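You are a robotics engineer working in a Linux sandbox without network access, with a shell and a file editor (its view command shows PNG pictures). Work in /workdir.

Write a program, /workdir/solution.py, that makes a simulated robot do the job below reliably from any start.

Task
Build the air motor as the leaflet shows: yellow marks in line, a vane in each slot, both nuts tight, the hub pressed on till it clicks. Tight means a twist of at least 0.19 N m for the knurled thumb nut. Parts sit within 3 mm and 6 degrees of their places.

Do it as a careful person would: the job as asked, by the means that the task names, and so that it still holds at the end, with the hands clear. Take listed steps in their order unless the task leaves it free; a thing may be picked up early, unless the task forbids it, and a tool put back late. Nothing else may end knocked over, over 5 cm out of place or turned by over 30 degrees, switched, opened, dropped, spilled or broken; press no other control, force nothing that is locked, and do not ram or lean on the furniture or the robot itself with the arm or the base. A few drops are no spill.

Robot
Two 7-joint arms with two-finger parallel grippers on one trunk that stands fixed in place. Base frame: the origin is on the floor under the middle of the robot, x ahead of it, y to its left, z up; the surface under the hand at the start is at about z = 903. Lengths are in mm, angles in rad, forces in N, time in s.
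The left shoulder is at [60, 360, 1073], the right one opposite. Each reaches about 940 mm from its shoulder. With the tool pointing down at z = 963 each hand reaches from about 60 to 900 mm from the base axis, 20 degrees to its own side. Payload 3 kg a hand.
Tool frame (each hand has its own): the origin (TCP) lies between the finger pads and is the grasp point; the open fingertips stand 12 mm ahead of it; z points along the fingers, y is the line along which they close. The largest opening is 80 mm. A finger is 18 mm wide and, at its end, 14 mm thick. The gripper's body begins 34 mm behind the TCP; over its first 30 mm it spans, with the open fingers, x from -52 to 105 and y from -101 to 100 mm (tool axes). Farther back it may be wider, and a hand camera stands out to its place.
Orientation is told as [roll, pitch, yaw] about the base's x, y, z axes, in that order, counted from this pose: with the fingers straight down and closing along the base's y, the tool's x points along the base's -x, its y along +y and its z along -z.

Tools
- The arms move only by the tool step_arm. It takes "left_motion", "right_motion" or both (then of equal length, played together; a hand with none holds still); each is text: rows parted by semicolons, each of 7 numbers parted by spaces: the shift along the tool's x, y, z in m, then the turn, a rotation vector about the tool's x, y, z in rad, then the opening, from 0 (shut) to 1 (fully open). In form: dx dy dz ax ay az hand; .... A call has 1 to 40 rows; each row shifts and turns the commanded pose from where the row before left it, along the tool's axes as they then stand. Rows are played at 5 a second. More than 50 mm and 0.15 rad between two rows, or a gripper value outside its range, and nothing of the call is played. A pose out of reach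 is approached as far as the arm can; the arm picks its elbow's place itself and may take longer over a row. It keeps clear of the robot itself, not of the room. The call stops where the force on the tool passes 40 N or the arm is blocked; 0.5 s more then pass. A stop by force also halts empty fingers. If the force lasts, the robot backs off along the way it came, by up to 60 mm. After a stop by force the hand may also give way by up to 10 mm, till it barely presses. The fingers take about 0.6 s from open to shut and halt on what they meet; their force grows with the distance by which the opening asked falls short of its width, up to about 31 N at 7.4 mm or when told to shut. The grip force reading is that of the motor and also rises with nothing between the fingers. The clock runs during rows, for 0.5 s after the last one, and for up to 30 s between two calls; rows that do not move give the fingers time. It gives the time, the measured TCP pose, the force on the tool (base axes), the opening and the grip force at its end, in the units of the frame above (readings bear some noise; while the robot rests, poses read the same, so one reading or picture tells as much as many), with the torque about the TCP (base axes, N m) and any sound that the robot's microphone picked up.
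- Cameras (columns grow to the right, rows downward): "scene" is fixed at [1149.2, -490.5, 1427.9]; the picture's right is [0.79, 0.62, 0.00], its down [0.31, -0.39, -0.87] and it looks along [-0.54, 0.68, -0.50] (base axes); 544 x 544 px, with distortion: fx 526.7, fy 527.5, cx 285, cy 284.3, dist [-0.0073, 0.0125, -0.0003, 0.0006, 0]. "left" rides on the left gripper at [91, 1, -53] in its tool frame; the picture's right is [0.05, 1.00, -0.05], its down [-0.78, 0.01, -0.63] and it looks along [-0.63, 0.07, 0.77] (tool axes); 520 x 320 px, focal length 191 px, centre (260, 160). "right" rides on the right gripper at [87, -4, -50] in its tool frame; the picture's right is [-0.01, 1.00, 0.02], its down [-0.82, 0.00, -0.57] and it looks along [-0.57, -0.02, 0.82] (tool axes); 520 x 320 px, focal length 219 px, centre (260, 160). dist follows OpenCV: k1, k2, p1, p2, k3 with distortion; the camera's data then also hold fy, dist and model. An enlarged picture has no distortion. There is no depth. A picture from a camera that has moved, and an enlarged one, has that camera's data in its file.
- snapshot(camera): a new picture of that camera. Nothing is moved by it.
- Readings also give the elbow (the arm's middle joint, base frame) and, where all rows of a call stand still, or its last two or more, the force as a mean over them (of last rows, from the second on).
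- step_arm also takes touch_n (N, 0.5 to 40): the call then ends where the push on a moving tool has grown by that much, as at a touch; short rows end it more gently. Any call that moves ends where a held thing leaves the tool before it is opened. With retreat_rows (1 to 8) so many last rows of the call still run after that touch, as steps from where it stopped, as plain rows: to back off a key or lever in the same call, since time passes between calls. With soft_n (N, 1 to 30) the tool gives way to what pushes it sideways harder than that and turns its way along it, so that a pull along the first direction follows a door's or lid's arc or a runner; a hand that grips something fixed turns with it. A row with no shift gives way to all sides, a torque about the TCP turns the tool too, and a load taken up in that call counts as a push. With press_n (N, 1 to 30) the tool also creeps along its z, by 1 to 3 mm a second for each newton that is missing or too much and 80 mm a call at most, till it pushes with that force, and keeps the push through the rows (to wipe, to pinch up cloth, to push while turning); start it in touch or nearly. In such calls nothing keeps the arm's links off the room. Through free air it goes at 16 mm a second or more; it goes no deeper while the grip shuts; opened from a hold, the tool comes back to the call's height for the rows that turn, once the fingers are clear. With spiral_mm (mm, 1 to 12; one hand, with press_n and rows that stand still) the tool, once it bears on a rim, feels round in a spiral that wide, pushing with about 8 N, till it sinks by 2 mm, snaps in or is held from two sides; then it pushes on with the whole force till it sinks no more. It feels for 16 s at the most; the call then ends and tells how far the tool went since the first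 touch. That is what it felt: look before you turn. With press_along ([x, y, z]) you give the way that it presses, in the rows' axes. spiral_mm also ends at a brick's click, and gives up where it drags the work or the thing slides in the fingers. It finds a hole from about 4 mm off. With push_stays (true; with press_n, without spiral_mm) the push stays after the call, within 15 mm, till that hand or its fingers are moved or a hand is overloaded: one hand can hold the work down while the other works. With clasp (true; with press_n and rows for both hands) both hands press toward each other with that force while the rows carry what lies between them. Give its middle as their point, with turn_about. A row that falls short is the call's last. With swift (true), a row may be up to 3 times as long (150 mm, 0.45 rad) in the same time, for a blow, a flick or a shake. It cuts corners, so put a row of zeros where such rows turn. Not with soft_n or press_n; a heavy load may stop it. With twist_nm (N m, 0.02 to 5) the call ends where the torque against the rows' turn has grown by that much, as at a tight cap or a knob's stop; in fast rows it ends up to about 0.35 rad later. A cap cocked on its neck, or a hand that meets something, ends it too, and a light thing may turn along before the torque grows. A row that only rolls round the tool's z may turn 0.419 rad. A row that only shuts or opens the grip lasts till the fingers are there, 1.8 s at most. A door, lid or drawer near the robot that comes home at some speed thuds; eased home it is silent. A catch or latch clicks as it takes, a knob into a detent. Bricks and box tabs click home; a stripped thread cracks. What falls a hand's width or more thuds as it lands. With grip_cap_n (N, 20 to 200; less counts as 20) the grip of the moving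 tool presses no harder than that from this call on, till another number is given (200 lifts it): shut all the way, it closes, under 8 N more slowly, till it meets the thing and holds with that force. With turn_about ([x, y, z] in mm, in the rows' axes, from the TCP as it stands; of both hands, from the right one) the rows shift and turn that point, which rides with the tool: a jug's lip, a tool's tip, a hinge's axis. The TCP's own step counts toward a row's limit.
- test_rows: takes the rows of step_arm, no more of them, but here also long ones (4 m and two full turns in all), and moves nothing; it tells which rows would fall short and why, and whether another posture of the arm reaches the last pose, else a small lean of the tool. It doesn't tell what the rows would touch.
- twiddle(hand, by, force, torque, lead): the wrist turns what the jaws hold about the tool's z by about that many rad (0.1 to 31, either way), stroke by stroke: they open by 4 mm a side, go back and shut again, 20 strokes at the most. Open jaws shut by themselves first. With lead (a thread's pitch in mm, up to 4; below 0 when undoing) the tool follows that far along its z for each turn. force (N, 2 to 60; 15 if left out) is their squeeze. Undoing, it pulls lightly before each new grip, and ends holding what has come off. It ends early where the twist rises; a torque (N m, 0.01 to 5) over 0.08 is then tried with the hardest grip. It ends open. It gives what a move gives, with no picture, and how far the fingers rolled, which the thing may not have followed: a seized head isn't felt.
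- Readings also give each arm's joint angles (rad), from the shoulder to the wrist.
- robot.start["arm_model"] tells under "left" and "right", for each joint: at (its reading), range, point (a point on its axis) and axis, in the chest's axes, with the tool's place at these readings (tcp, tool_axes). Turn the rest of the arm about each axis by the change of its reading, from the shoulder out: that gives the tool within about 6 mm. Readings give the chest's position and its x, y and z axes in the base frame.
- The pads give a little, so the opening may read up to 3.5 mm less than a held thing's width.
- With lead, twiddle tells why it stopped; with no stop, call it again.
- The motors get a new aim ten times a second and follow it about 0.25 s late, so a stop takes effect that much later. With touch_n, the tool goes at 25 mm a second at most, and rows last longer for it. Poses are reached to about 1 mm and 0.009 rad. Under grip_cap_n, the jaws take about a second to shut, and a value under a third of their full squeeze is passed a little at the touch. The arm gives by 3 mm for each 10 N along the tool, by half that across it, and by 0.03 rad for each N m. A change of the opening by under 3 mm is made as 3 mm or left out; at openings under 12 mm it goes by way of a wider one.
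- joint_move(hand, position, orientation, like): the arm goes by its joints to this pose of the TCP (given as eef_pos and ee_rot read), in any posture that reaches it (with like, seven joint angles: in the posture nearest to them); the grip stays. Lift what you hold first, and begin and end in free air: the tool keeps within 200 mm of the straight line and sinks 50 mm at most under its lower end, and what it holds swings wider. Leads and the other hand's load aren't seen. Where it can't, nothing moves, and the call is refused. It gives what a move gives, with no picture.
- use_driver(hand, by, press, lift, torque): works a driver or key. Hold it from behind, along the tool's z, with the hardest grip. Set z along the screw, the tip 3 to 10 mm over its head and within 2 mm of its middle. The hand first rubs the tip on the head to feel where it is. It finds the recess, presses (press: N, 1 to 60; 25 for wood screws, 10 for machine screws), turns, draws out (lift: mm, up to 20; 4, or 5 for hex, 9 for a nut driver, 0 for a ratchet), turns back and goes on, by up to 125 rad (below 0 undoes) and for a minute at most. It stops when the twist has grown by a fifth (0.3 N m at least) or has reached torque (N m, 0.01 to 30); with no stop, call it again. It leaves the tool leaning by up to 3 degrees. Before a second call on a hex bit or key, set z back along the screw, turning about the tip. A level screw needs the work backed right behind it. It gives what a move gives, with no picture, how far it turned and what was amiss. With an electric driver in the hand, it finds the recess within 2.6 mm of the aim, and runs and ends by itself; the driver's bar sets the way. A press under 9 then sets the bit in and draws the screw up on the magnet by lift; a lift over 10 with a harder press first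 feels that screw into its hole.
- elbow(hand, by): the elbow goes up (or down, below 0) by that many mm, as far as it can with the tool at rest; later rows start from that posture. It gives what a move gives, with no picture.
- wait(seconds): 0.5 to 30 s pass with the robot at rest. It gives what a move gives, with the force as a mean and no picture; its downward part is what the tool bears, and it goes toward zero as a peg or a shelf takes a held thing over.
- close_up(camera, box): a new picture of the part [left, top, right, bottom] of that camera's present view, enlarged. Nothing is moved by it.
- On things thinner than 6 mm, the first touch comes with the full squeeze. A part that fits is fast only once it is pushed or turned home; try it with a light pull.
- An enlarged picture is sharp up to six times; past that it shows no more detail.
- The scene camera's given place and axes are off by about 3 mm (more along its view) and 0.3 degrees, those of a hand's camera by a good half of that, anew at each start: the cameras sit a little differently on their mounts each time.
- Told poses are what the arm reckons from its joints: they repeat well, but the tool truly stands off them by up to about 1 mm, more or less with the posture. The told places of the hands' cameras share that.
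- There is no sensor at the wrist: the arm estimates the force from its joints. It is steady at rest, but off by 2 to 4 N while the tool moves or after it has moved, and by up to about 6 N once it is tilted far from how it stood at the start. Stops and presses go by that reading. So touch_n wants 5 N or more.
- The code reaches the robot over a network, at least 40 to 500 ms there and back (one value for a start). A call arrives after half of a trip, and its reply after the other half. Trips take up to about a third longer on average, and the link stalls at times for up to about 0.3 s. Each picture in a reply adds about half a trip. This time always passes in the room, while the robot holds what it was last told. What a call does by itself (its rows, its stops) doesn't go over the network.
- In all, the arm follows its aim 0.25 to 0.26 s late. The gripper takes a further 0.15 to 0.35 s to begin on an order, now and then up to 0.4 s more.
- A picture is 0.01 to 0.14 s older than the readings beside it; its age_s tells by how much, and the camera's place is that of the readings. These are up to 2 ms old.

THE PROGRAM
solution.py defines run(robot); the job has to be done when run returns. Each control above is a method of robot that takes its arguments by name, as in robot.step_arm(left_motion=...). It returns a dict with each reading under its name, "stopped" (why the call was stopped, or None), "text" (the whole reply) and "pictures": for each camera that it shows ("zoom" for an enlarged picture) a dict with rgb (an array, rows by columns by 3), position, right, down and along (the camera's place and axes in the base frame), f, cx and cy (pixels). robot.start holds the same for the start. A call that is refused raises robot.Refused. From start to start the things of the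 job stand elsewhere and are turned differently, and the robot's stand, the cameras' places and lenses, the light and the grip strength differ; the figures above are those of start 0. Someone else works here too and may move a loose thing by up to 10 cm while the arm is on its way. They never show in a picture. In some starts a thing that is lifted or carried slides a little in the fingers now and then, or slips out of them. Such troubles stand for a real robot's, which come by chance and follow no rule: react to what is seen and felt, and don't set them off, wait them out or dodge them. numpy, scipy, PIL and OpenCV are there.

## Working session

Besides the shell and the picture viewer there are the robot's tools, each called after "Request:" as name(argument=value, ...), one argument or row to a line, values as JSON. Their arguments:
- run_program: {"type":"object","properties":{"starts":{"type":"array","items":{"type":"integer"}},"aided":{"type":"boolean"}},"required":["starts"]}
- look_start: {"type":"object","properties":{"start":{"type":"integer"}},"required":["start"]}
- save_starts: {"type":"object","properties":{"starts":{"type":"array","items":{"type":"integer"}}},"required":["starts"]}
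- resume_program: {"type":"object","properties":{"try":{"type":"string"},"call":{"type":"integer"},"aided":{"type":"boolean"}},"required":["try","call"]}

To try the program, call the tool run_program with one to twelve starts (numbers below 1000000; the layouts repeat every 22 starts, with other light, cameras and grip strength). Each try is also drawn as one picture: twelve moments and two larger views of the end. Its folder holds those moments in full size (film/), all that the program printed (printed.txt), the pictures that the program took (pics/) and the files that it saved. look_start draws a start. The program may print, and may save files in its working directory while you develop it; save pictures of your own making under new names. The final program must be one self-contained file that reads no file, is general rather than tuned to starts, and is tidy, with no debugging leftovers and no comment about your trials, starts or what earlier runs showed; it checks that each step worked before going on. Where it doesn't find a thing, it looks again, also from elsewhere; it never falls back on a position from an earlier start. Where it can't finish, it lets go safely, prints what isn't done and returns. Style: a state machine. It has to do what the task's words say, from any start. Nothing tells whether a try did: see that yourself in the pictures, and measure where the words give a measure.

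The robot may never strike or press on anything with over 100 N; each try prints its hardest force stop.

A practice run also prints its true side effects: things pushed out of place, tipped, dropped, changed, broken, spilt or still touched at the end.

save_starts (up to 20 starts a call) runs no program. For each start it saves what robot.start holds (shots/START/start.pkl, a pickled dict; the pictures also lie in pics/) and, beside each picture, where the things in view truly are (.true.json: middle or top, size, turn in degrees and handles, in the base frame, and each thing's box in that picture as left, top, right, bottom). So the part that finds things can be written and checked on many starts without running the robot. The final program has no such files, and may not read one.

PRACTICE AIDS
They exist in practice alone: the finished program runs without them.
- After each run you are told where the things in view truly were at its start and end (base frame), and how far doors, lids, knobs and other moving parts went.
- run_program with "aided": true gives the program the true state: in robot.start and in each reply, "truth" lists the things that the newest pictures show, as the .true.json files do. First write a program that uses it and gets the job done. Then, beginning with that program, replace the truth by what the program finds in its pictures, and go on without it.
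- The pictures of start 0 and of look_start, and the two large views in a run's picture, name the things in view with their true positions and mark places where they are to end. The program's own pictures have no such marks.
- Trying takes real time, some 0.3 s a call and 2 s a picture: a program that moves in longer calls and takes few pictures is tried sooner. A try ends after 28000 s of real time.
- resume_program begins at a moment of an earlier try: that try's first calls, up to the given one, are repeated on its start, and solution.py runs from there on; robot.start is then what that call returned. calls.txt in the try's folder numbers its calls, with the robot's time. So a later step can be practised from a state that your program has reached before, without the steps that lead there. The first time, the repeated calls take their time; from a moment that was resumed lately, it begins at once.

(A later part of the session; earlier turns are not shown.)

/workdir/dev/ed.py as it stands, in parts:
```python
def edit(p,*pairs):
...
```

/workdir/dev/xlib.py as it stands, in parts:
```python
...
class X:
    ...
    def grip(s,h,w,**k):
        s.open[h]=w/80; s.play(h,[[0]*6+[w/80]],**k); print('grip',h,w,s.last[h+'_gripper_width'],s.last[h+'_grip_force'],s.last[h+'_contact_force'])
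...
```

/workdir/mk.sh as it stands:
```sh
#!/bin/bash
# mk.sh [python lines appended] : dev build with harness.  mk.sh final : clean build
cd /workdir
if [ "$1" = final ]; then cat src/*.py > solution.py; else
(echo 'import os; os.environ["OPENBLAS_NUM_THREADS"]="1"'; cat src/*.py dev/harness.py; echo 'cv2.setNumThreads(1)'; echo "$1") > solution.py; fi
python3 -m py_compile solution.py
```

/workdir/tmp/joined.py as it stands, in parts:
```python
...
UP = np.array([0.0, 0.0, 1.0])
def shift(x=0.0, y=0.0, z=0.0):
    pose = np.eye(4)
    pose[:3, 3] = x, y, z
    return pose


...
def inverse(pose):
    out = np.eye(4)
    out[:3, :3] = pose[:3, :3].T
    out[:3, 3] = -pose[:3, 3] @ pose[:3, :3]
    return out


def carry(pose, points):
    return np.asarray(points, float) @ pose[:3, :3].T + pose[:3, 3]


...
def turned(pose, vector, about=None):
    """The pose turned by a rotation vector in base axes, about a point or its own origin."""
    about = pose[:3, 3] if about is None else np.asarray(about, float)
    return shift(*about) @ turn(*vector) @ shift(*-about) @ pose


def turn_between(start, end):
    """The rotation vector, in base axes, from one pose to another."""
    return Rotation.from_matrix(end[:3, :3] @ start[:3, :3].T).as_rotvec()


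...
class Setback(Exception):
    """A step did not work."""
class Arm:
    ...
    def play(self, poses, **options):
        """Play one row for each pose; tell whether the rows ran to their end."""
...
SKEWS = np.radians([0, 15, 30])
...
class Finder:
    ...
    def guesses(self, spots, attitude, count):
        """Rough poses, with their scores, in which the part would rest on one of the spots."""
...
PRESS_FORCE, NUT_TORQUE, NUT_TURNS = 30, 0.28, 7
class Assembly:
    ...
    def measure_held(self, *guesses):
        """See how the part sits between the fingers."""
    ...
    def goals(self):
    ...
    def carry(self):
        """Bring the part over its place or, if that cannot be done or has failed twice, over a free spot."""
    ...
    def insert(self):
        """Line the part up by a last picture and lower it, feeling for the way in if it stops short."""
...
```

```bash
cd /workdir; cat dev/harness.py; cat dev/plantest.py; cat dev/why.py; cat dev/ed.py; cat dev/par.sh
```

```text
"""Dev only: logs calls and fits, saves overlays and checkpoints. exec'd after the joined source."""
import sys,os,pickle,time,re,traceback,glob
np.set_printoptions(precision=2,suppress=True,linewidth=220)
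MAXCALLS=900; MAXWALL=7000; T0=time.time()
class Proxy:
    def __init__(s,r,n=0): s.r=r; s.start=r.start; s.Refused=r.Refused; s.n=n
    def __getattr__(s,name):
        def call(**k):
            s.n+=1
            if s.n>MAXCALLS or time.time()-T0>MAXWALL: raise RuntimeError('guard')
            r=getattr(s.r,name)(**k)
            if name not in('snapshot','close_up'):
                h=k.get('hand') or ('left' if 'left_motion' in k else 'right')
                m=k.get(h+'_motion','')
                o={a:(np.round(b,2).tolist() if a!='hand' else b) for a,b in k.items() if 'motion' not in a}
                extra=[l for l in r['text'].splitlines() if not re.match(r'(left|right)[_ ](eef|ee_|cont|ft_|grip|joint|elbow|mean)|chest|time_s|stops so',l)]
                print(f"  #{s.n} {r['time_s']:.0f}s {name[:4]} {h[0]} {m.count(';')+1}r {o or ''} p{np.array(r[h+'_eef_pos'])} F{np.array(r[h+'_contact_force'])} T{np.array(r[h+'_ft_torque'])} w{r[h+'_gripper_width']} g{r[h+'_grip_force']:.0f} q{np.array(r[h+'_joint angles'])[[2,3,6]]}",re.sub(r'the force on the tool changed by as much.*?tool got','touch',' / '.join(extra))[:500])
            return r
        return call
_fit=fit; SHOW=[0]
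def overlay(view,shape,pose,others,size=1.):
    im=np.ascontiguousarray(view.rgb[...,::-1].clip(0,255).astype('u1'))
    for q in view.project(view.outline(shape,pose,1.0 if shape.reach<45 else 2.0,others,size)[0]):
        if np.abs(q).max()<2000: cv2.circle(im,tuple(int(x) for x in np.round(q*16)),9,(0,255,0),-1,cv2.LINE_AA,4)
    return im
def fit(shape,pose,views,spread,others=(),**k):
    f=_fit(shape,pose,views,spread,others,**k)
    who=sys._getframe(1).f_code.co_name
    if who not in QUIET and not (who=='find_base' and len(views)==2):
        A=k.get('axes',np.eye(4))[:3,:3]
        kind=[n for n,s in (JOB.bench.shapes.items() if JOB.bench else []) if s is shape]
        SHOW[0]+=1
        print(f"  fit{SHOW[0]:03d} {who} {kind} sup {f.support:.2f} d{(carry(f.pose,shape.middle)-carry(pose,shape.middle))@A} r{np.degrees(turn_between(pose,f.pose))@A} at{carry(f.pose,shape.middle)} tilt {np.degrees(tilt_of(f.pose)):.1f}"+(f" size {f.size:.4f}" if abs(f.size-1)>1e-4 else ''))
        cv2.imwrite(f'fits/{SHOW[0]:03d}.jpg',np.hstack([overlay(v,shape,f.pose,others,f.size) for v in views[:3]]))
    return f
QUIET={'rate','<listcomp>','<genexpr>'}
_find=Finder.find
def _find2(self,*a,**k):
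    t=time.process_time(); r=_find(self,*a,**k)
    print('  found',self.kind,f'{time.process_time()-t:.0f}s',' | '.join(f'{t.merit:.2f} {t.middle.round()} t{np.degrees(tilt_of(t.pose)):.0f}' for t in r[:6]))
    if len(self.views)<3 and r:
        SHOW[0]+=1; cv2.imwrite(f'fits/{SHOW[0]:03d}.jpg',np.hstack([overlay(v,r[0].shape,r[0].pose,self.others) for v in self.views])); print(f'  fit{SHOW[0]:03d} INSPECT {self.kind} {r[0].merit:.2f}')
    return r
Finder.find=_find2
_feel=Arm.feel_down
def _feel2(self,*a,**k):
    r=_feel(self,*a,**k); print(f'  left {sys._getframe(1).f_code.co_name} {r:.1f}'); return r
Arm.feel_down=_feel2
_painted=painted
def painted(*a):
    r=_painted(*a); L=sys._getframe(1).f_locals
    if 'seat' in L: print(f"CHECK {L['step'].name} sup {L['found'].support:.2f} paint {r:.2f}",carry(L['found'].pose,L['top'])-carry(L['seat'],L['top']),f"tilt {np.degrees(tilt_of(L['found'].pose)):.1f}")
    return r
_plan=Planner.plan
def plan_move(*a,**k):
    t=time.process_time(); p=_plan(*a,**k)
    print(f'  plan {time.process_time()-t:.1f}s',p and f'{p.arm.name} cost {p.cost:.2f} grip {p.grip.cost:.2f} at{p.grip.pose[:3,3]} z{p.grip.pose[:3,2]} pick {p.pick.cost:.2f} z{p.pick.pose[:3,2]} x{p.pick.pose[:3,0]}'); return p
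Planner.plan=plan_move
class Saver(pickle.Pickler):
    def persistent_id(s,o):
        if isinstance(o,Proxy): return 'robot'
        if isinstance(o,View): return 'none'
        if isinstance(o,State): return 'state:'+o.name
        if isinstance(o,Step): return 'step:'+o.name
        if isinstance(o,type) and globals().get(o.__name__) is o and o.__module__==__name__: return 'class:'+o.__name__
class Loader(pickle.Unpickler):
    def persistent_load(s,p):
        k,_,n=p.partition(':')
        return {'robot':lambda:ROBOT,'none':lambda:None,'state':lambda:State[n],'class':lambda:globals()[n],'step':lambda:[x for x in STEPS if x.name==n][0]}[k]()
_view_of=Arm.view_of
def view_of(self,picture):
    v=_view_of(self,picture)
    with open('views.pkl','ab') as f: pickle.dump(dict(n=ROBOT.n,state=JOB.state.name,step=JOB.todo[0].name if JOB.todo else '',hand=self.name,tool=self.pose,width=self.width,pose=v.pose,f=picture['f'],cx=picture['cx'],cy=picture['cy'],png=cv2.imencode('.png',np.ascontiguousarray(picture['rgb']))[1]),f)
    return v
Arm.view_of=view_of
def run(robot):
    global JOB,ROBOT
    out=sys.stdout; sys.stdout=open('log.txt','w',buffering=1)
    os.makedirs('fits',exist_ok=True); os.makedirs('ck',exist_ok=True)
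    ROBOT=Proxy(robot)
    if robot.start['time_s']>1:
        JOB=Loader(open(f'/workdir/runs/{RESUME[0]}/ck/{RESUME[1]}.pkl','rb')).load(); ROBOT.n=int(RESUME[1].split('_')[0])
    else: JOB=Assembly(ROBOT)
    def wrap(name):
        f=getattr(Assembly,name)
        def g(self):
            step=self.todo[0].name if self.todo else 'done'
            print(f'== {name} ({step}) call {ROBOT.n} cpu {time.process_time():.0f}')
            Saver(open(f'ck/{ROBOT.n}_{name}.pkl','wb')).dump(self)
            if (name,step)==STOP or name==STOP: return State.END
            return f(self)
        setattr(Assembly,name,g)
    for st in State:
        if hasattr(Assembly,st.name.lower()): wrap(st.name.lower())
    try:
        if 'experiment' in globals(): experiment(JOB)
        else: JOB.run()
    except Exception: traceback.print_exc(file=sys.stdout); print(traceback.format_exc()[-300:],file=out)
    import resource
    print('todo',len(JOB.todo),'calls',ROBOT.n,f'cpu {time.process_time():.0f}','MB',resource.getrusage(0).ru_maxrss//1024,file=out); sys.stdout=out
RESUME=STOP=None
START=int(re.search(r'start(\d+)',os.getcwd()+'start0').group(1))
from common import *
G=load('*'); globals().update(G); cv2.setNumThreads(1)
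rng=np.random.default_rng(int(os.environ.get('SEED',0)))
class R: pass
def world(n):
    T=truth_of(n); r=R(); r.start=pickle.load(open(f'/workdir/shots/{n}/start.pkl','rb'))
    job=Assembly(r); f=f'/workdir/tmp/stock{n}.pkl'; leads=[]; dz=0
    if os.path.exists(f):
        S=pickle.load(open(f,'rb')); b=Bench(S['pose'],S['size']); c=S['clutter']; low=c[:,2]<b.board_top+4
        b.tall,b.smudges=c[~low],c[low]; leads=[Thing(k,b.shapes[k],p) for k,p,m in S['leads']]; dz=b.board_top-T['base'][2]
    else:
        b=Bench(shift(*T['base'])@turn(z=T['yaw']),T['s']); b.smudges=carry(b.at(-55,-105,3),lattice((155,10,0),4))
    job.bench=b
    for t in T['things']:
        c=np.array(t['centre'])+[0,0,dz]
        m=[l for l in leads if l.kind==t['kind'] and length(l.middle-c)<6 and abs(np.degrees(tilt_of(l.pose))-t['tilt'])<15]
        S=b.shapes[t['kind']]; yaw=np.radians(t['yaw']) if t['tilt']<20 else rng.uniform(0,6.28)
        A=m[0].pose if m and t['tilt']>3 else turn(z=yaw)@turn(y=np.radians(t['tilt']))
        b.leads.append(Thing(t['kind'],S,placed(A,c-A[:3,:3]@S.middle)))
    if leads and 'cloud' in pickle.load(open(f,'rb')): b.tall=tall_bodies(b,pickle.load(open(f,'rb'))['cloud'])
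    return job
if __name__=='__main__':
  for n in (map(int,sys.argv[1:]) if sys.argv[1:] else range(22)):
    job=world(n); b=job.bench; out=[];t0=time.time()
    while job.todo:
        st=job.step; o=[]
        th=b.likeliest(st.kind)[0]; p=None
        for k in range(4*(st.kind in os.environ.get('KINDS',st.kind))):
            th=job.thing=min(b.likeliest(st.kind),key=lambda l:l.refusals)
            try:
                if job.plan() is State.TURN_ROTOR:
                    e=min(job.seats(),key=lambda e:e[1])
                    job.spin_rotor(wrapped(yaw_of(b.base.pose[:3,1])-yaw_of(e[0][:3,0]))); continue
            except Setback: o.append('NONE'); 
            if not job.way:
                if th.refusals>1 or len(b.likeliest(st.kind))<2: break
                continue
            p=job.way; o.append(f"{p.arm.name[0]}{p.cost:.1f}/{180-np.degrees(tilt_of(p.pick.pose)):.0f}"+f"(w{p.grip.width:.0f}s{np.degrees(p.grip.skew):.0f})"*int(p.grip.cost>=2))
            held=shift(*rng.normal(0,[.6,.2,.6]))@turn(*rng.normal(0,.012,3))@inverse(p.grip.pose)
            re,_=plan_delivery(b,p.arm,th,held,p.grip.release,p.goals)
            if np.isinf(re.cost): o.append('BAD'); break
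            if p.goals.on_motor: break
            th.pose=p.goals.poses[re.index]; th.pose=settled(b,th)
        if len(o)>1 or 'NONE' in o or p and p.cost>1.5: out.append(st.kind[:3]+':'+'>'.join(o))
        th.pose=min(job.seats(),key=lambda s:s[1])[0]; b.leads.remove(th)
        if st.kind=='rotor': th.pose=th.pose@turn(z=.1)
        b.built.append(th)
        job.todo.pop(0)
    print(n,' '.join(out),f'{time.time()-t0:.0f}s',flush=True)
from plantest import *
def upto(n,kind,which=None):
    job=world(n); b=job.bench
    while job.step.kind!=kind:
        th=b.likeliest(job.step.kind)[0]; th.pose=min(job.seats(),key=lambda s:s[1])[0]; b.leads.remove(th); b.built.append(th); job.todo.pop(0)
    job.thing=max(b.likeliest(kind),key=lambda t:tilt_of(t.pose)); return job
def why(job):
    b,thing=job.bench,job.thing
    print(' ',thing.kind,thing.middle,'axis',thing.pose[:3,2],'x',thing.pose[:3,0],'dist',[round(length((thing.middle-a.chain.shoulder)[:2])) for a in job.arms])
    pl=Planner(b,job.arms,thing); rows=[]
    for g,(P,c) in zip(pl.grips,pl.approaches):
        k=np.isfinite(slant_cost(P)); P,c=P[k],c[k]
        if not len(P): continue
        sh={"fingers":fingers(g.opening),"palm":PALM,"wrist":WRIST}
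        H=np.array([rel.headroom(P,sh[part].skin)-below for part,rel,below,cost in pl.site.tests[:4]]).T
        lack=np.maximum(-H,0).sum(1)
        for a in job.arms:
            if length((thing.middle-a.chain.shoulder)[:2])>1000: continue
            r=pl.site.best_reach(a,P,np.where(lack<25,lack,np.inf),HOVER)
            if np.isfinite(r.cost): rows.append((r.cost,f"{a.name[0]} lack {r.cost:.1f} wr/palm/fing/clut{H[r.index].round(1)} w{g.width:.0f} d{g.depth} at{carry(g.pose,(0,0,g.depth)).round()} skew{np.degrees(g.skew):.0f} roll{np.degrees(c[r.index]/5):.0f} z{r.pose[:3,2]} x{r.pose[:3,0]}"))
    for r in sorted(rows)[:4]: print('  ',r[1])
    for a in job.arms:
        d=unit((thing.middle-a.chain.shoulder)*[1,1,0]); L=np.arange(0,80,5)
        P=np.array([turned(shift(*thing.middle+35*UP)@turn(z=yaw_of(d))@DOWN,np.cross(d,UP)*np.radians(l)) for l in L])
        print('  ',a.name,'dir',d[:2],'leans',L[a.chain.postures(P)[1]])
if __name__=='__main__':
    for a in sys.argv[1:]:
        n,k=a.split(':'); print(a); why(upto(int(n),k))
def edit(p,*pairs):
    import glob
    p=glob.glob('/workdir/src/'+p+'*')[0] if '/' not in p else p
    s=open(p).read()
    for a,b in pairs:
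        if isinstance(a,tuple):
            assert s.count(a[0])==1,(p,a[0],s.count(a[0]))
            i=s.index(a[0]); j=s.index(a[1],i+1) if a[1] else len(s); s=s[:i]+b+s[j:]
        else:
            assert s.count(a)==1,(p,a,s.count(a)); s=s.replace(a,b)
    open(p,'w').write(s)
#!/bin/bash
# par.sh script args... : split args over 2 cores
s=$1; shift; a=(); b=(); i=0; for x in "$@"; do if ((i%2)); then b+=($x); else a+=($x); fi; ((i++)); done
cd /workdir; python3 $s "${a[@]}" > tmp/f1.txt 2>&1 & python3 $s "${b[@]}" > tmp/f2.txt 2>&1; wait; cat tmp/f1.txt tmp/f2.txt
```

```bash
cd /workdir && grep -h -A3 "^== grasp (vane" runs/024_start2209/log.txt | head -0; grep -h " g[2-3][0-9] " runs/024_start22*/log.txt | grep -o " w[0-9.]* " | tr -d 'w ' | sort -n | awk '{printf "%.0f\n",$1*2}' | uniq -c | awk '{printf "%s:%s ",$2/2,$1}'; echo; ls runs/024_start2209/ck | sort -n | tail -8;  ls runs/024_start2214/ck | sort -n | grep -n tighten | head -2; for r in runs/024_*; do echo $r $(ls $r/ck | sort -n | grep tighten | head -1); done
```

```text
0:4 3:120 10.5:29 11:20 11.5:16 12:5 20.5:248 21:116 21.5:536 22:352 22.5:237 23:34 24.5:11 25:23 25.5:24 26.5:11 30.5:4 31.5:4 32:5 52:9 52.5:6 53:14 53.5:18 54:10 55:1 55.5:5 56:1 56.5:8 
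314_insert.pkl
321_tighten.pkl
450_check.pkl
454_tighten.pkl
637_check.pkl
641_tighten.pkl
826_check.pkl
830_tighten.pkl
73:312_tighten.pkl
75:501_tighten.pkl
runs/024_start2200 407_tighten.pkl
runs/024_start2201 388_tighten.pkl
runs/024_start2202 488_tighten.pkl
runs/024_start2207 357_tighten.pkl
runs/024_start2209 321_tighten.pkl
runs/024_start2210 317_tighten.pkl
runs/024_start2211 379_tighten.pkl
runs/024_start2214 312_tighten.pkl
```

```bash
cd /workdir && cat > tmp/e.py <<'EOF'
import sys; sys.path.insert(0,'/workdir/dev')
from ed import edit
edit('a_',('''def length(vector):''','''def steps_between(start, end, pace, swing):
    """Poses up to the end, at most pace mm and swing rad apart."""
    way, twist = (end - start)[:3, 3], turn_between(start, end)
    count = int(max(length(way) / pace, length(twist) / swing)) + 1
    return [shift(*way * share) @ turned(start, twist * share) for share in np.arange(1, count + 1) / count]


def length(vector):'''))
edit('e_',(('''            start = poses[-1]
''','''        return self.play(poses[1:]'''),'''            poses += steps_between(poses[-1], goal, pace, swing)
'''))
edit('h_',(('''        width = self.way.grip.width
''','''    def measure_held'''),'''        grip = self.way.grip
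        return 0.5 * grip.width - 0.5 < self.arm.width < grip.opening - 6

'''),
('''self.measure_held(inverse(way.likeness @ way.grip.pose))''','''self.measure_held(*steps_between(self.held, inverse(way.likeness @ way.grip.pose), 10, 0.1))'''),
('''carry(arm.pose @ guesses[0], shape.middle)''','''carry(arm.pose @ self.held, shape.middle)'''),
('''            if self.way.offers < 4:
''','''            if self.way.offers < 4:
                self.way.goals.rise += 8
'''),
('''        middle = turned(tool, -(back + on) / 2 * UP)
        for _ in range(int(2 * np.pi * NUT_TURNS / max(on - back, 1)) + 2):''','''        if on - back < 0.5:
            raise Setback("the hand has no room to turn the nut")
        middle = turned(tool, -(back + on) / 2 * UP)
        for _ in range(int(2 * np.pi * NUT_TURNS / (on - back)) + 2):'''))
edit('f_',('''for skew in SKEWS if skew * hold.width < 22]''','''for skew in SKEWS if skew == 0 or hold.width < 30]'''))
EOF
python3 tmp/e.py && ./mk.sh "MAXWALL=3000
RESUME={2209:('024_start2209','321_tighten'),2214:('024_start2214','312_tighten')}[START]"
```

```text
(no output)
```

Request:
resume_program(
  try="024_start2209",
  call=321,
  aided=true,
)

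```text
start 2209: the program ran to its end; ended at 1394 s after 275 calls; force stops 0; side effects: none; picture: runs/025_start2209/film.png
truly, at the start (base frame, mm): ball bearing middle [592.0, 258.0, 918.0], turned -75.0 degrees; ball bearing middle [575.0, 325.0, 918.0], turned -75.0 degrees; slotted rotor middle [563.0, 372.0, 946.0], turned 171.0 degrees; red motor cylinder middle [664.0, 392.0, 927.0], turned -126.0 degrees; rotor vane middle [592.0, 190.0, 926.0], turned 88.0 degrees; rotor vane middle [629.0, 164.0, 926.0], turned 115.0 degrees; rotor vane middle [640.0, 122.0, 926.0], turned 122.0 degrees; rotor vane middle [628.0, 84.0, 926.0], turned 104.0 degrees; motor end plate middle [792.0, 1.0, 920.0], turned 68.0 degrees; knurled thumb nut middle [843.0, 58.0, 915.0], turned 14.0 degrees; knurled thumb nut middle [652.0, -121.0, 915.0], turned -74.0 degrees; orange drive hub middle [772.0, 287.0, 918.0], turned -37.0 degrees; motor leaflet middle [561.0, 658.0, 1028.0], turned -78.0 degrees; vice screw bar middle [610.0, -326.0, 941.0], turned to 0.0 degrees (shut 0.0, open 200.0); vice jaw middle [682.0, -308.0, 964.0], slid to 0.0 (shut 0.0, open 80.0); motor kit board middle [702.0, 152.0, 906.0], turned -75.0 degrees
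truly, at the end (base frame, mm): ball bearing middle [733.0, 160.0, 988.0], turned -52.0 degrees; ball bearing middle [733.0, 160.0, 935.0], turned -61.0 degrees; slotted rotor middle [733.0, 160.0, 971.0], turned -76.0 degrees; red motor cylinder middle [733.0, 160.0, 959.0], turned -75.0 degrees; rotor vane middle [737.0, 144.0, 958.0], turned 107.0 degrees; rotor vane middle [749.0, 164.0, 958.0], turned -165.0 degrees; rotor vane middle [729.0, 174.0, 958.0], turned 107.0 degrees; rotor vane middle [719.0, 156.0, 958.0], turned 16.0 degrees; motor end plate middle [733.0, 160.0, 985.0], turned 104.0 degrees; knurled thumb nut middle [722.0, 198.0, 1000.0], turned -158.0 degrees; knurled thumb nut middle [742.0, 121.0, 1000.0], turned 134.0 degrees; orange drive hub middle [733.0, 160.0, 1011.0], turned -95.0 degrees; motor leaflet middle [561.0, 658.0, 1028.0], turned -78.0 degrees; vice screw bar middle [610.0, -326.0, 941.0], turned to 0.0 degrees (shut 0.0, open 200.0)
truly, parts that move: vice screw bar turns from 0 (shut) to 200 (open) degrees: 0 at the start, 0 to 0 on the way, 0 at the end; vice jaw slides from 0 (shut) to 80 (open) mm: 0 at the start, 0 to 0 on the way, 0 at the end
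todo 0 calls 596 cpu 39 MB 255
```

```bash
cd /workdir; grep -E "Setback|CHECK|found|plan |left |heard|^==|INSPECT" runs/025_start2209/log.txt | cut -c1-220; sed -n 1,50p runs/025_start2209/log.txt | cut -c1-260
```

```text
== tighten (nut 1) call 321 cpu 1
  left tighten -0.5
  #352 820s step l 9r {'twist_nm': 0.42} p[ 741.4  121.2 1006.3] F[-1.9  0.2  0. ] T[ 0.21 -0.32 -0.14] w22.4 g28 q[ 0.5   1.35 -2.28] stopped in row 8 (left hand): the torque grew by the amount asked; the commanded pose
  #363 848s step l 7r {'twist_nm': 0.28} p[ 742.1  121.1 1007. ] F[-0.6  0.3  0.9] T[0.1  0.16 0.14] w22.4 g28 q[ 0.14  1.35 -0.27] stopped in row 7 (left hand): the torque grew by the amount asked; the commanded pose is
  #374 871s step l 7r {'twist_nm': 0.28} p[ 742.2  120.8 1006.9] F[-1.   0.   1.1] T[ 0.01 -0.07  0.19] w22.1 g29 q[ 0.13  1.36 -0.21] stopped in row 5 (left hand): the torque grew by the amount asked; the commanded pose
== check (nut 1) call 388 cpu 2
CHECK nut 1 sup 0.66 paint 0.50 [-0.74 -0.01 -0.09] tilt 0.7
== tighten (nut 1) call 392 cpu 4
  left tighten -0.3
  #403 934s step l 8r {'twist_nm': 0.42} p[ 742.5  121.9 1007.2] F[-0.5  1.   1. ] T[-0.27 -0.29  0.1 ] w22.1 g28 q[ 0.4   1.35 -1.93] stopped in row 7 (left hand): the torque grew by the amount asked; the commanded pose
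  #414 960s step l 7r {'twist_nm': 0.28} p[ 742.4  120.6 1007.1] F[-0.9  0.8 -0.6] T[-0.01  0.02 -0.03] w22.4 g27 q[ 0.15  1.35 -0.42] stopped in row 4 (left hand): the torque grew by the amount asked; the commanded pose
  #417 965s step l 7r {'twist_nm': 0.28} p[ 742.4  120.6 1007. ] F[-1.4  0.8  0.1] T[-0.03 -0.11 -0.07] w22.4 g28 q[ 0.15  1.35 -0.43] stopped in row 4 (left hand): the torque grew by the amount asked; the commanded pose
== check (nut 1) call 419 cpu 4
CHECK nut 1 sup 0.58 paint 0.95 [-0.36 -0.49  0.05] tilt 1.4
== inspect (nut 2) call 423 cpu 6
  found nut 1s 0.41 [668. 283. 912.] t169
  fit007 INSPECT nut 0.41
== inspect (nut 2) call 427 cpu 8
  found nut 1s 0.56 [843.  58. 915.] t1
  fit008 INSPECT nut 0.56
== inspect (nut 2) call 431 cpu 10
  found nut 1s 0.31 [619. 153. 914.] t60
  fit009 INSPECT nut 0.31
== inspect (nut 2) call 435 cpu 12
  found nut 1s 0.26 [611. 198. 912.] t177
  fit010 INSPECT nut 0.26
== inspect (nut 2) call 439 cpu 13
  found nut 1s 0.24 [969. -83. 903.] t50
  fit011 INSPECT nut 0.24
== inspect (nut 2) call 445 cpu 16
  found nut 1s 0.25 [962. -66. 903.] t60
  fit012 INSPECT nut 0.25
== inspect (nut 2) call 449 cpu 18
  found nut 1s 0.26 [645.  68. 914.] t54
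  fit013 INSPECT nut 0.26
== inspect (nut 2) call 453 cpu 20
  found nut 1s 0.21 [967. -70. 903.] t50
  fit014 INSPECT nut 0.21
== inspect (nut 2) call 457 cpu 22
  found nut 1s 0.70 [844.  58. 914.] t2
  fit015 INSPECT nut 0.70
== plan (nut 2) call 463 cpu 24
  plan 0.5s left cost 0.97 grip 0.00 at[ 1.04  0.   14.34] z[-0.26  0.   -0.97] pick 0.65 z[ 0.29 -0.02 -0.96] x[ 0.95 -0.14  0.29]
== grasp (nut 2) call 463 cpu 25
  left grasp 0.8
== carry (nut 2) call 469 cpu 25
== insert (nut 2) call 471 cpu 26
  #474 1115s step l 11r {'touch_n': 8.0} p[ 721.3  197.6 1012.9] F[-1.1 -0.7  2. ] T[-0.04 -0.12 -0.21] w22.1 g28 q[ 0.06  1.65 -1.71] stopped in row 9 (left hand): touch
  #475 1116s step l 5r {'touch_n': 8.0} p[ 721.3  197.6 1012.9] F[-1.2 -0.5  2. ] T[-0.05 -0.15 -0.21] w22.1 g28 q[ 0.06  1.65 -1.71] stopped in row 4 (left hand): touch
  left insert 7.1
== tighten (nut 2) call 477 cpu 26
  left tighten 0.1
  #539 1264s step l 7r {'twist_nm': 0.28} p[ 722.7  198.1 1006.7] F[-0.7  0.7  0.7] T[-0.26  0.16  0.01] w22.4 g29 q[-0.    1.58 -0.36] stopped in row 5 (left hand): the torque grew by the amount asked; the commanded pos
  #542 1268s step l 7r {'twist_nm': 0.28} p[ 722.7  198.1 1006.7] F[-1.   0.5  1.6] T[-0.09 -0.03  0.01] w22.4 g28 q[-0.01  1.58 -0.31] stopped in row 4 (left hand): the torque grew by the amount asked; the commanded pos
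== check (nut 2) call 544 cpu 27
CHECK nut 2 sup 0.55 paint 0.97 [-0.34 -0.32 -0.02] tilt 1.4
== inspect (hub) call 548 cpu 28
  found hub 1s 0.81 [776. 287. 917.] t90
  fit026 INSPECT hub 0.81
== plan (hub) call 552 cpu 30
  plan 0.1s None
  plan 0.4s left cost 3.75 grip 0.15 at[ 3.7   0.   21.49] z[-0.92  0.   -0.38] pick 0.86 z[ 0.13 -0.36 -0.92] x[-0.32  0.86 -0.38]
  plan 0.3s left cost 4.21 grip 0.15 at[ 3.7   0.   21.49] z[-0.92  0.   -0.38] pick 0.86 z[ 0.13 -0.36 -0.92] x[-0.32  0.86 -0.38]
  plan 0.2s left cost 3.62 grip 0.00 at[ 3.7  0.  16.5] z[-0.92  0.   -0.38] pick 0.86 z[ 0.13 -0.36 -0.92] x[-0.32  0.86 -0.38]
== grasp (hub) call 552 cpu 31
  left grasp 0.2
== carry (hub) call 558 cpu 32
== set_down (hub) call 560 cpu 32
  left lay_down 0.7
== inspect (hub) call 563 cpu 32
  found hub 1s 0.89 [626. 237. 921.] t0
  fit033 INSPECT hub 0.89
== plan (hub) call 567 cpu 34
  plan 0.1s left cost 0.07 grip 0.00 at[-0.    0.   18.97] z[ 0.  0. -1.] pick 0.02 z[ 0. -0. -1.] x[0.99 0.15 0.  ]
== grasp (hub) call 567 cpu 35
  left grasp 0.2
== carry (hub) call 573 cpu 35
== insert (hub) call 575 cpu 36
  #578 1347s step l 9r {'touch_n': 8.0} p[ 733.1  161.3 1020.9] F[-2.5  1.4  0.2] T[-0.24 -0.24  0.15] w21.0 g28 q[ 0.    1.46 -1.77] stopped in row 9 (left hand): touch
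  #579 1349s step l 4r {'touch_n': 8.0} p[ 733.1  161.3 1020.8] F[-1.8  1.4  0.2] T[-0.24 -0.21  0.19] w21.0 g28 q[ 0.    1.46 -1.77] stopped in row 4 (left hand): touch
  left insert 5.5
== press (hub) call 579 cpu 36
  #580 1353s step l 30r {'touch_n': 30} p[ 733.4  161.7 1020.3] F[-3.4 -0.1  2.3] T[-0.26 -0.12  0.18] w21.0 g28 q[ 0.01  1.46 -1.77] stopped in row 20 (left hand): touch
== check (hub) call 582 cpu 36
CHECK hub sup 0.69 paint 1.00 [0.01 0.29 0.82] tilt 0.0
== press (hub) call 586 cpu 37
  left press 1.5
  #590 1376s step l 25r {'touch_n': 31} p[ 733.2  159.4 1038. ] F[ 0.3 -0.6  4. ] T[ 0.12 -0.11 -0.17] w0.0 g21 q[ 0.07  1.44 -2.23] heard: snap / stopped in row 22 (left hand): touch
== check (hub) call 591 cpu 38
CHECK hub sup 0.46 paint 0.98 [-0.24  0.24 -0.83] tilt 0.0
== withdraw (done) call 595 cpu 39
== tighten (nut 1) call 321 cpu 1
  #322 749s step l 7r  p[ 742.2  120.9 1042.3] F[-0.2  0.8  1. ] T[-0.22 -0.13  0.06] w26.9 g0 q[ 0.48  1.29 -1.53] 
  fit001 sight_motor ['plate'] sup 0.92 d[ 0.3  -0.02  0.01] r[0.   0.   0.04] at[732.09 159.81 984.75] tilt 0.0
  #324 753s step l 15r {'touch_n': 8.0} p[ 742.1  121.2 1006.4] F[-0.2 -1.2  1. ] T[ 0.13  0.03 -0.08] w26.9 g0 q[ 0.47  1.35 -1.52] 
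  left tighten -0.5
  #325 755s step l 5r  p[ 742.5  121.5 1006.8] F[-1.2 -0.4 -0.2] T[-0.08 -0.15  0.22] w26.9 g0 q[ 0.22  1.35 -0.1 ] 
  #326 756s step l 2r  p[ 742.5  121.5 1006.7] F[-1.  -0.2 -0.3] T[-0.06 -0.08  0.21] w26.9 g0 q[ 0.22  1.35 -0.1 ] 
  #327 758s step l 7r {'twist_nm': 0.28} p[ 742.2  120.8 1006.7] F[-3.9 -1.4 -0.1] T[-0.07 -0.11  0.08] w22.7 g28 q[ 0.25  1.35 -0.26] 
  #328 760s step l 9r {'twist_nm': 0.42} p[ 740.7  121.7 1006.2] F[-8.5  1.5  0.8] T[-0.08 -0.21 -0.17] w22.7 g28 q[ 0.69  1.35 -2.94] 
  #329 764s step l 9r  p[ 742.3  121.  1007.2] F[-0.6  0.6  1.1] T[-0.05  0.17  0.15] w27.7 g0 q[ 0.19  1.35 -0.11] 
  #330 765s step l 2r  p[ 742.3  121.2 1006.9] F[-0.6  0.6  0.9] T[-0.06  0.18  0.13] w27.7 g0 q[ 0.19  1.35 -0.11] 
  #331 768s step l 7r {'twist_nm': 0.28} p[ 742.1  120.7 1006.9] F[-2.1 -0.5  0.8] T[-0.18 -0.1   0.08] w22.4 g28 q[ 0.22  1.35 -0.28] 
  #332 770s step l 9r {'twist_nm': 0.42} p[ 740.8  121.6 1006.5] F[-11.7   2.8   1.2] T[-0.23 -0.14 -0.08] w22.4 g28 q[ 0.66  1.35 -2.95] 
  #333 774s step l 9r  p[ 741.8  121.1 1006.3] F[-1.1  1.4 -0.4] T[-0.05 -0.15 -0.1 ] w27.4 g0 q[ 0.17  1.35 -0.12] 
  #334 775s step l 2r  p[ 741.7  120.9 1006.9] F[-1.1  1.4 -0.4] T[-0.13 -0.17 -0.01] w27.4 g0 q[ 0.17  1.35 -0.12] 
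  #335 777s step l 7r {'twist_nm': 0.28} p[ 741.8  121.  1006.9] F[-1.1  1.2 -0.4] T[-0.1   0.09 -0.1 ] w23.0 g29 q[ 0.2   1.35 -0.28] 
  #336 780s step l 9r {'twist_nm': 0.42} p[ 741.3  121.3 1006.4] F[-4.   1.4  0.6] T[-0.25  0.13 -0.01] w23.0 g28 q[ 0.64  1.35 -2.97] 
  #337 784s step l 9r  p[ 742.2  121.  1006.9] F[-0.9  1.   0.5] T[ 0.05 -0.14 -0.1 ] w28.0 g0 q[ 0.15  1.36 -0.12] 
  #338 785s step l 2r  p[ 742.2  121.2 1006.7] F[-1.3  1.1  0.7] T[ 0.07 -0.21  0.  ] w28.0 g0 q[ 0.15  1.36 -0.13] 
  #339 787s step l 7r {'twist_nm': 0.28} p[ 742.   120.8 1006.7] F[-1.2  0.3  1.2] T[ 0.1  -0.08 -0.1 ] w23.0 g29 q[ 0.18  1.35 -0.29] 
  #340 790s step l 9r {'twist_nm': 0.42} p[ 741.1  121.4 1006.3] F[-4.5 -1.2  0.5] T[-0.01 -0.22  0.08] w23.0 g28 q[ 0.66  1.34 -2.96] 
  #341 793s step l 9r  p[ 742.6  121.7 1007.1] F[-0.4  1.8 -0.1] T[-0.12  0.05  0.06] w28.0 g0 q[ 0.17  1.35 -0.11] 
  #342 794s step l 2r  p[ 742.5  121.4 1006.8] F[-0.4  1.7 -0.4] T[-0.15  0.02  0.03] w28.0 g0 q[ 0.17  1.35 -0.12] 
  #343 797s step l 7r {'twist_nm': 0.28} p[ 742.4  120.9 1007.2] F[-0.5  1.   1.1] T[-0.26  0.08 -0.06] w21.8 g28 q[ 0.2   1.35 -0.28] 
  #344 800s step l 9r {'twist_nm': 0.42} p[ 741.2  121.6 1006.5] F[-4.9  0.7  0.7] T[ 0.08 -0.13  0.02] w21.8 g28 q[ 0.64  1.35 -2.97] 
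  #345 803s step l 9r  p[ 742.6  121.6 1006.4] F[-1.2  0.  -0.1] T[0.1  0.08 0.05] w28.0 g0 q[ 0.15  1.35 -0.12] 
  #346 804s step l 2r  p[ 742.5  121.6 1006.5] F[-1.7 -0.1  0.2] T[ 0.12 -0.02  0.  ] w28.0 g0 q[ 0.15  1.35 -0.13] 
  #347 807s step l 7r {'twist_nm': 0.28} p[ 742.2  121.1 1006.5] F[-1.6 -0.1  1.8] T[-0.11 -0.33 -0.15] w21.8 g28 q[ 0.18  1.35 -0.28] 
  #348 810s step l 9r {'twist_nm': 0.42} p[ 741.2  121.6 1006.1] F[-5.2  1.2  1.7] T[ 0.04 -0.19  0.01] w22.1 g28 q[ 0.63  1.35 -2.97] 
  #349 813s step l 9r  p[ 742.5  121.6 1006.5] F[-0.7  1.7  0.3] T[-0.17  0.12  0.  ] w28.0 g0 q[ 0.14  1.35 -0.12] 
  #350 814s step l 2r  p[ 742.3  121.1 1006.5] F[-0.7  1.5  0.8] T[-0.14  0.13 -0.04] w28.0 g0 q[ 0.14  1.35 -0.13] 
  #351 817s step l 7r {'twist_nm': 0.28} p[ 742.3  121.2 1006.4] F[-0.8  0.7  0.5] T[-0.17 -0.22 -0.27] w22.4 g28 q[ 0.17  1.35 -0.29] 
  #352 820s step l 9r {'twist_nm': 0.42} p[ 741.4  121.2 1006.3] F[-1.9  0.2  0. ] T[ 0.21 -0.32 -0.14] w22.4 g28 q[ 0.5   1.35 -2.28] stopped in row 8 (left hand): the torque grew by the amount asked; the commanded pose is now the measured one
  #353 822s step l 7r  p[ 741.6  121.4 1006.6] F[-1.2  1.5  0.4] T[-0.29 -0.06 -0.03] w28.3 g0 q[ 0.13  1.36 -0.13] 
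  #354 824s step l 2r  p[ 741.9  121.1 1006.6] F[-1.1  1.4  0.4] T[-0.33 -0.13 -0.03] w28.3 g0 q[ 0.14  1.36 -0.14] 
  #355 826s step l 7r {'twist_nm': 0.28} p[ 742.   121.2 1006.6] F[-1.7 -0.1  0.3] T[ 0.02 -0.14  0.02] w22.1 g28 q[ 0.16  1.36 -0.29] 
  #356 829s step l 9r {'twist_nm': 0.42} p[ 741.4  121.5 1006.1] F[-5.   2.1  1.2] T[-0.22  0.14  0.09] w22.1 g28 q[ 0.61  1.35 -2.98] 
  #357 833s step l 9r  p[ 742.2  121.5 1006.7] F[-0.5  1.2  0.5] T[-0.08 -0.04  0.03] w28.0 g0 q[ 0.13  1.36 -0.13] 
  #358 834s step l 2r  p[ 742.2  121.5 1006.6] F[-0.8  0.9  0.4] T[-0.01 -0.04  0.1 ] w28.0 g0 q[ 0.13  1.36 -0.13] 
  #359 837s step l 7r {'twist_nm': 0.28} p[ 742.   121.1 1006.5] F[-1.8  1.2  0.8] T[-0.08 -0.08 -0.1 ] w22.4 g28 q[ 0.15  1.35 -0.29] 
  #360 840s step l 9r {'twist_nm': 0.42} p[ 741.4  121.4 1006.1] F[-4.6  1.8  0.1] T[-0.13  0.11 -0.02] w22.4 g28 q[ 0.6   1.34 -2.97] 
  #361 843s step l 9r  p[ 742.1  121.1 1007.3] F[-1.3 -0.1  1. ] T[ 0.03 -0.04 -0.1 ] w28.3 g0 q[ 0.12  1.35 -0.13] 
  #362 844s step l 2r  p[ 742.1  121.1 1007. ] F[-1.5 -0.1  1.1] T[-0.02 -0.05 -0.14] w28.3 g0 q[ 0.12  1.35 -0.14] 
  #363 848s step l 7r {'twist_nm': 0.28} p[ 742.1  121.1 1007. ] F[-0.6  0.3  0.9] T[0.1  0.16 0.14] w22.4 g28 q[ 0.14  1.35 -0.27] stopped in row 7 (left hand): the torque grew by the amount asked; the commanded pose is now the measured one
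  #364 849s step l 2r  p[ 742.1  121.2 1006.9] F[-0.3 -0.5  0.3] T[0.07 0.16 0.03] w28.3 g0 q[ 0.12  1.35 -0.14] 
  #365 850s step l 2r  p[ 742.1  121.3 1006.9] F[-0.4 -0.6  0.3] T[0.1  0.14 0.01] w28.3 g0 q[ 0.12  1.35 -0.14] 
  #366 852s step l 7r {'twist_nm': 0.28} p[ 742.   121.1 1006.9] F[-0.6  0.5  0.7] T[-0.08  0.01  0.03] w22.4 g28 q[ 0.15  1.35 -0.3 ] 
  #367 855s step l 9r {'twist_nm': 0.42} p[ 741.5  121.6 1006.6] F[-4.1  2.4  0.1] T[0.07 0.03 0.12] w22.4 g28 q[ 0.6   1.35 -2.99] 
  #368 858s step l 9r  p[ 742.1  121.4 1006.6] F[-1.   0.7 -0.8] T[-0.17  0.04  0.02] w28.3 g0 q[ 0.12  1.35 -0.14] 
  #369 860s step l 2r  p[ 742.1  121.4 1006.8] F[-1.1  0.8 -0.8] T[-0.2  -0.04  0.06] w28.3 g0 q[ 0.12  1.35 -0.14] 
```

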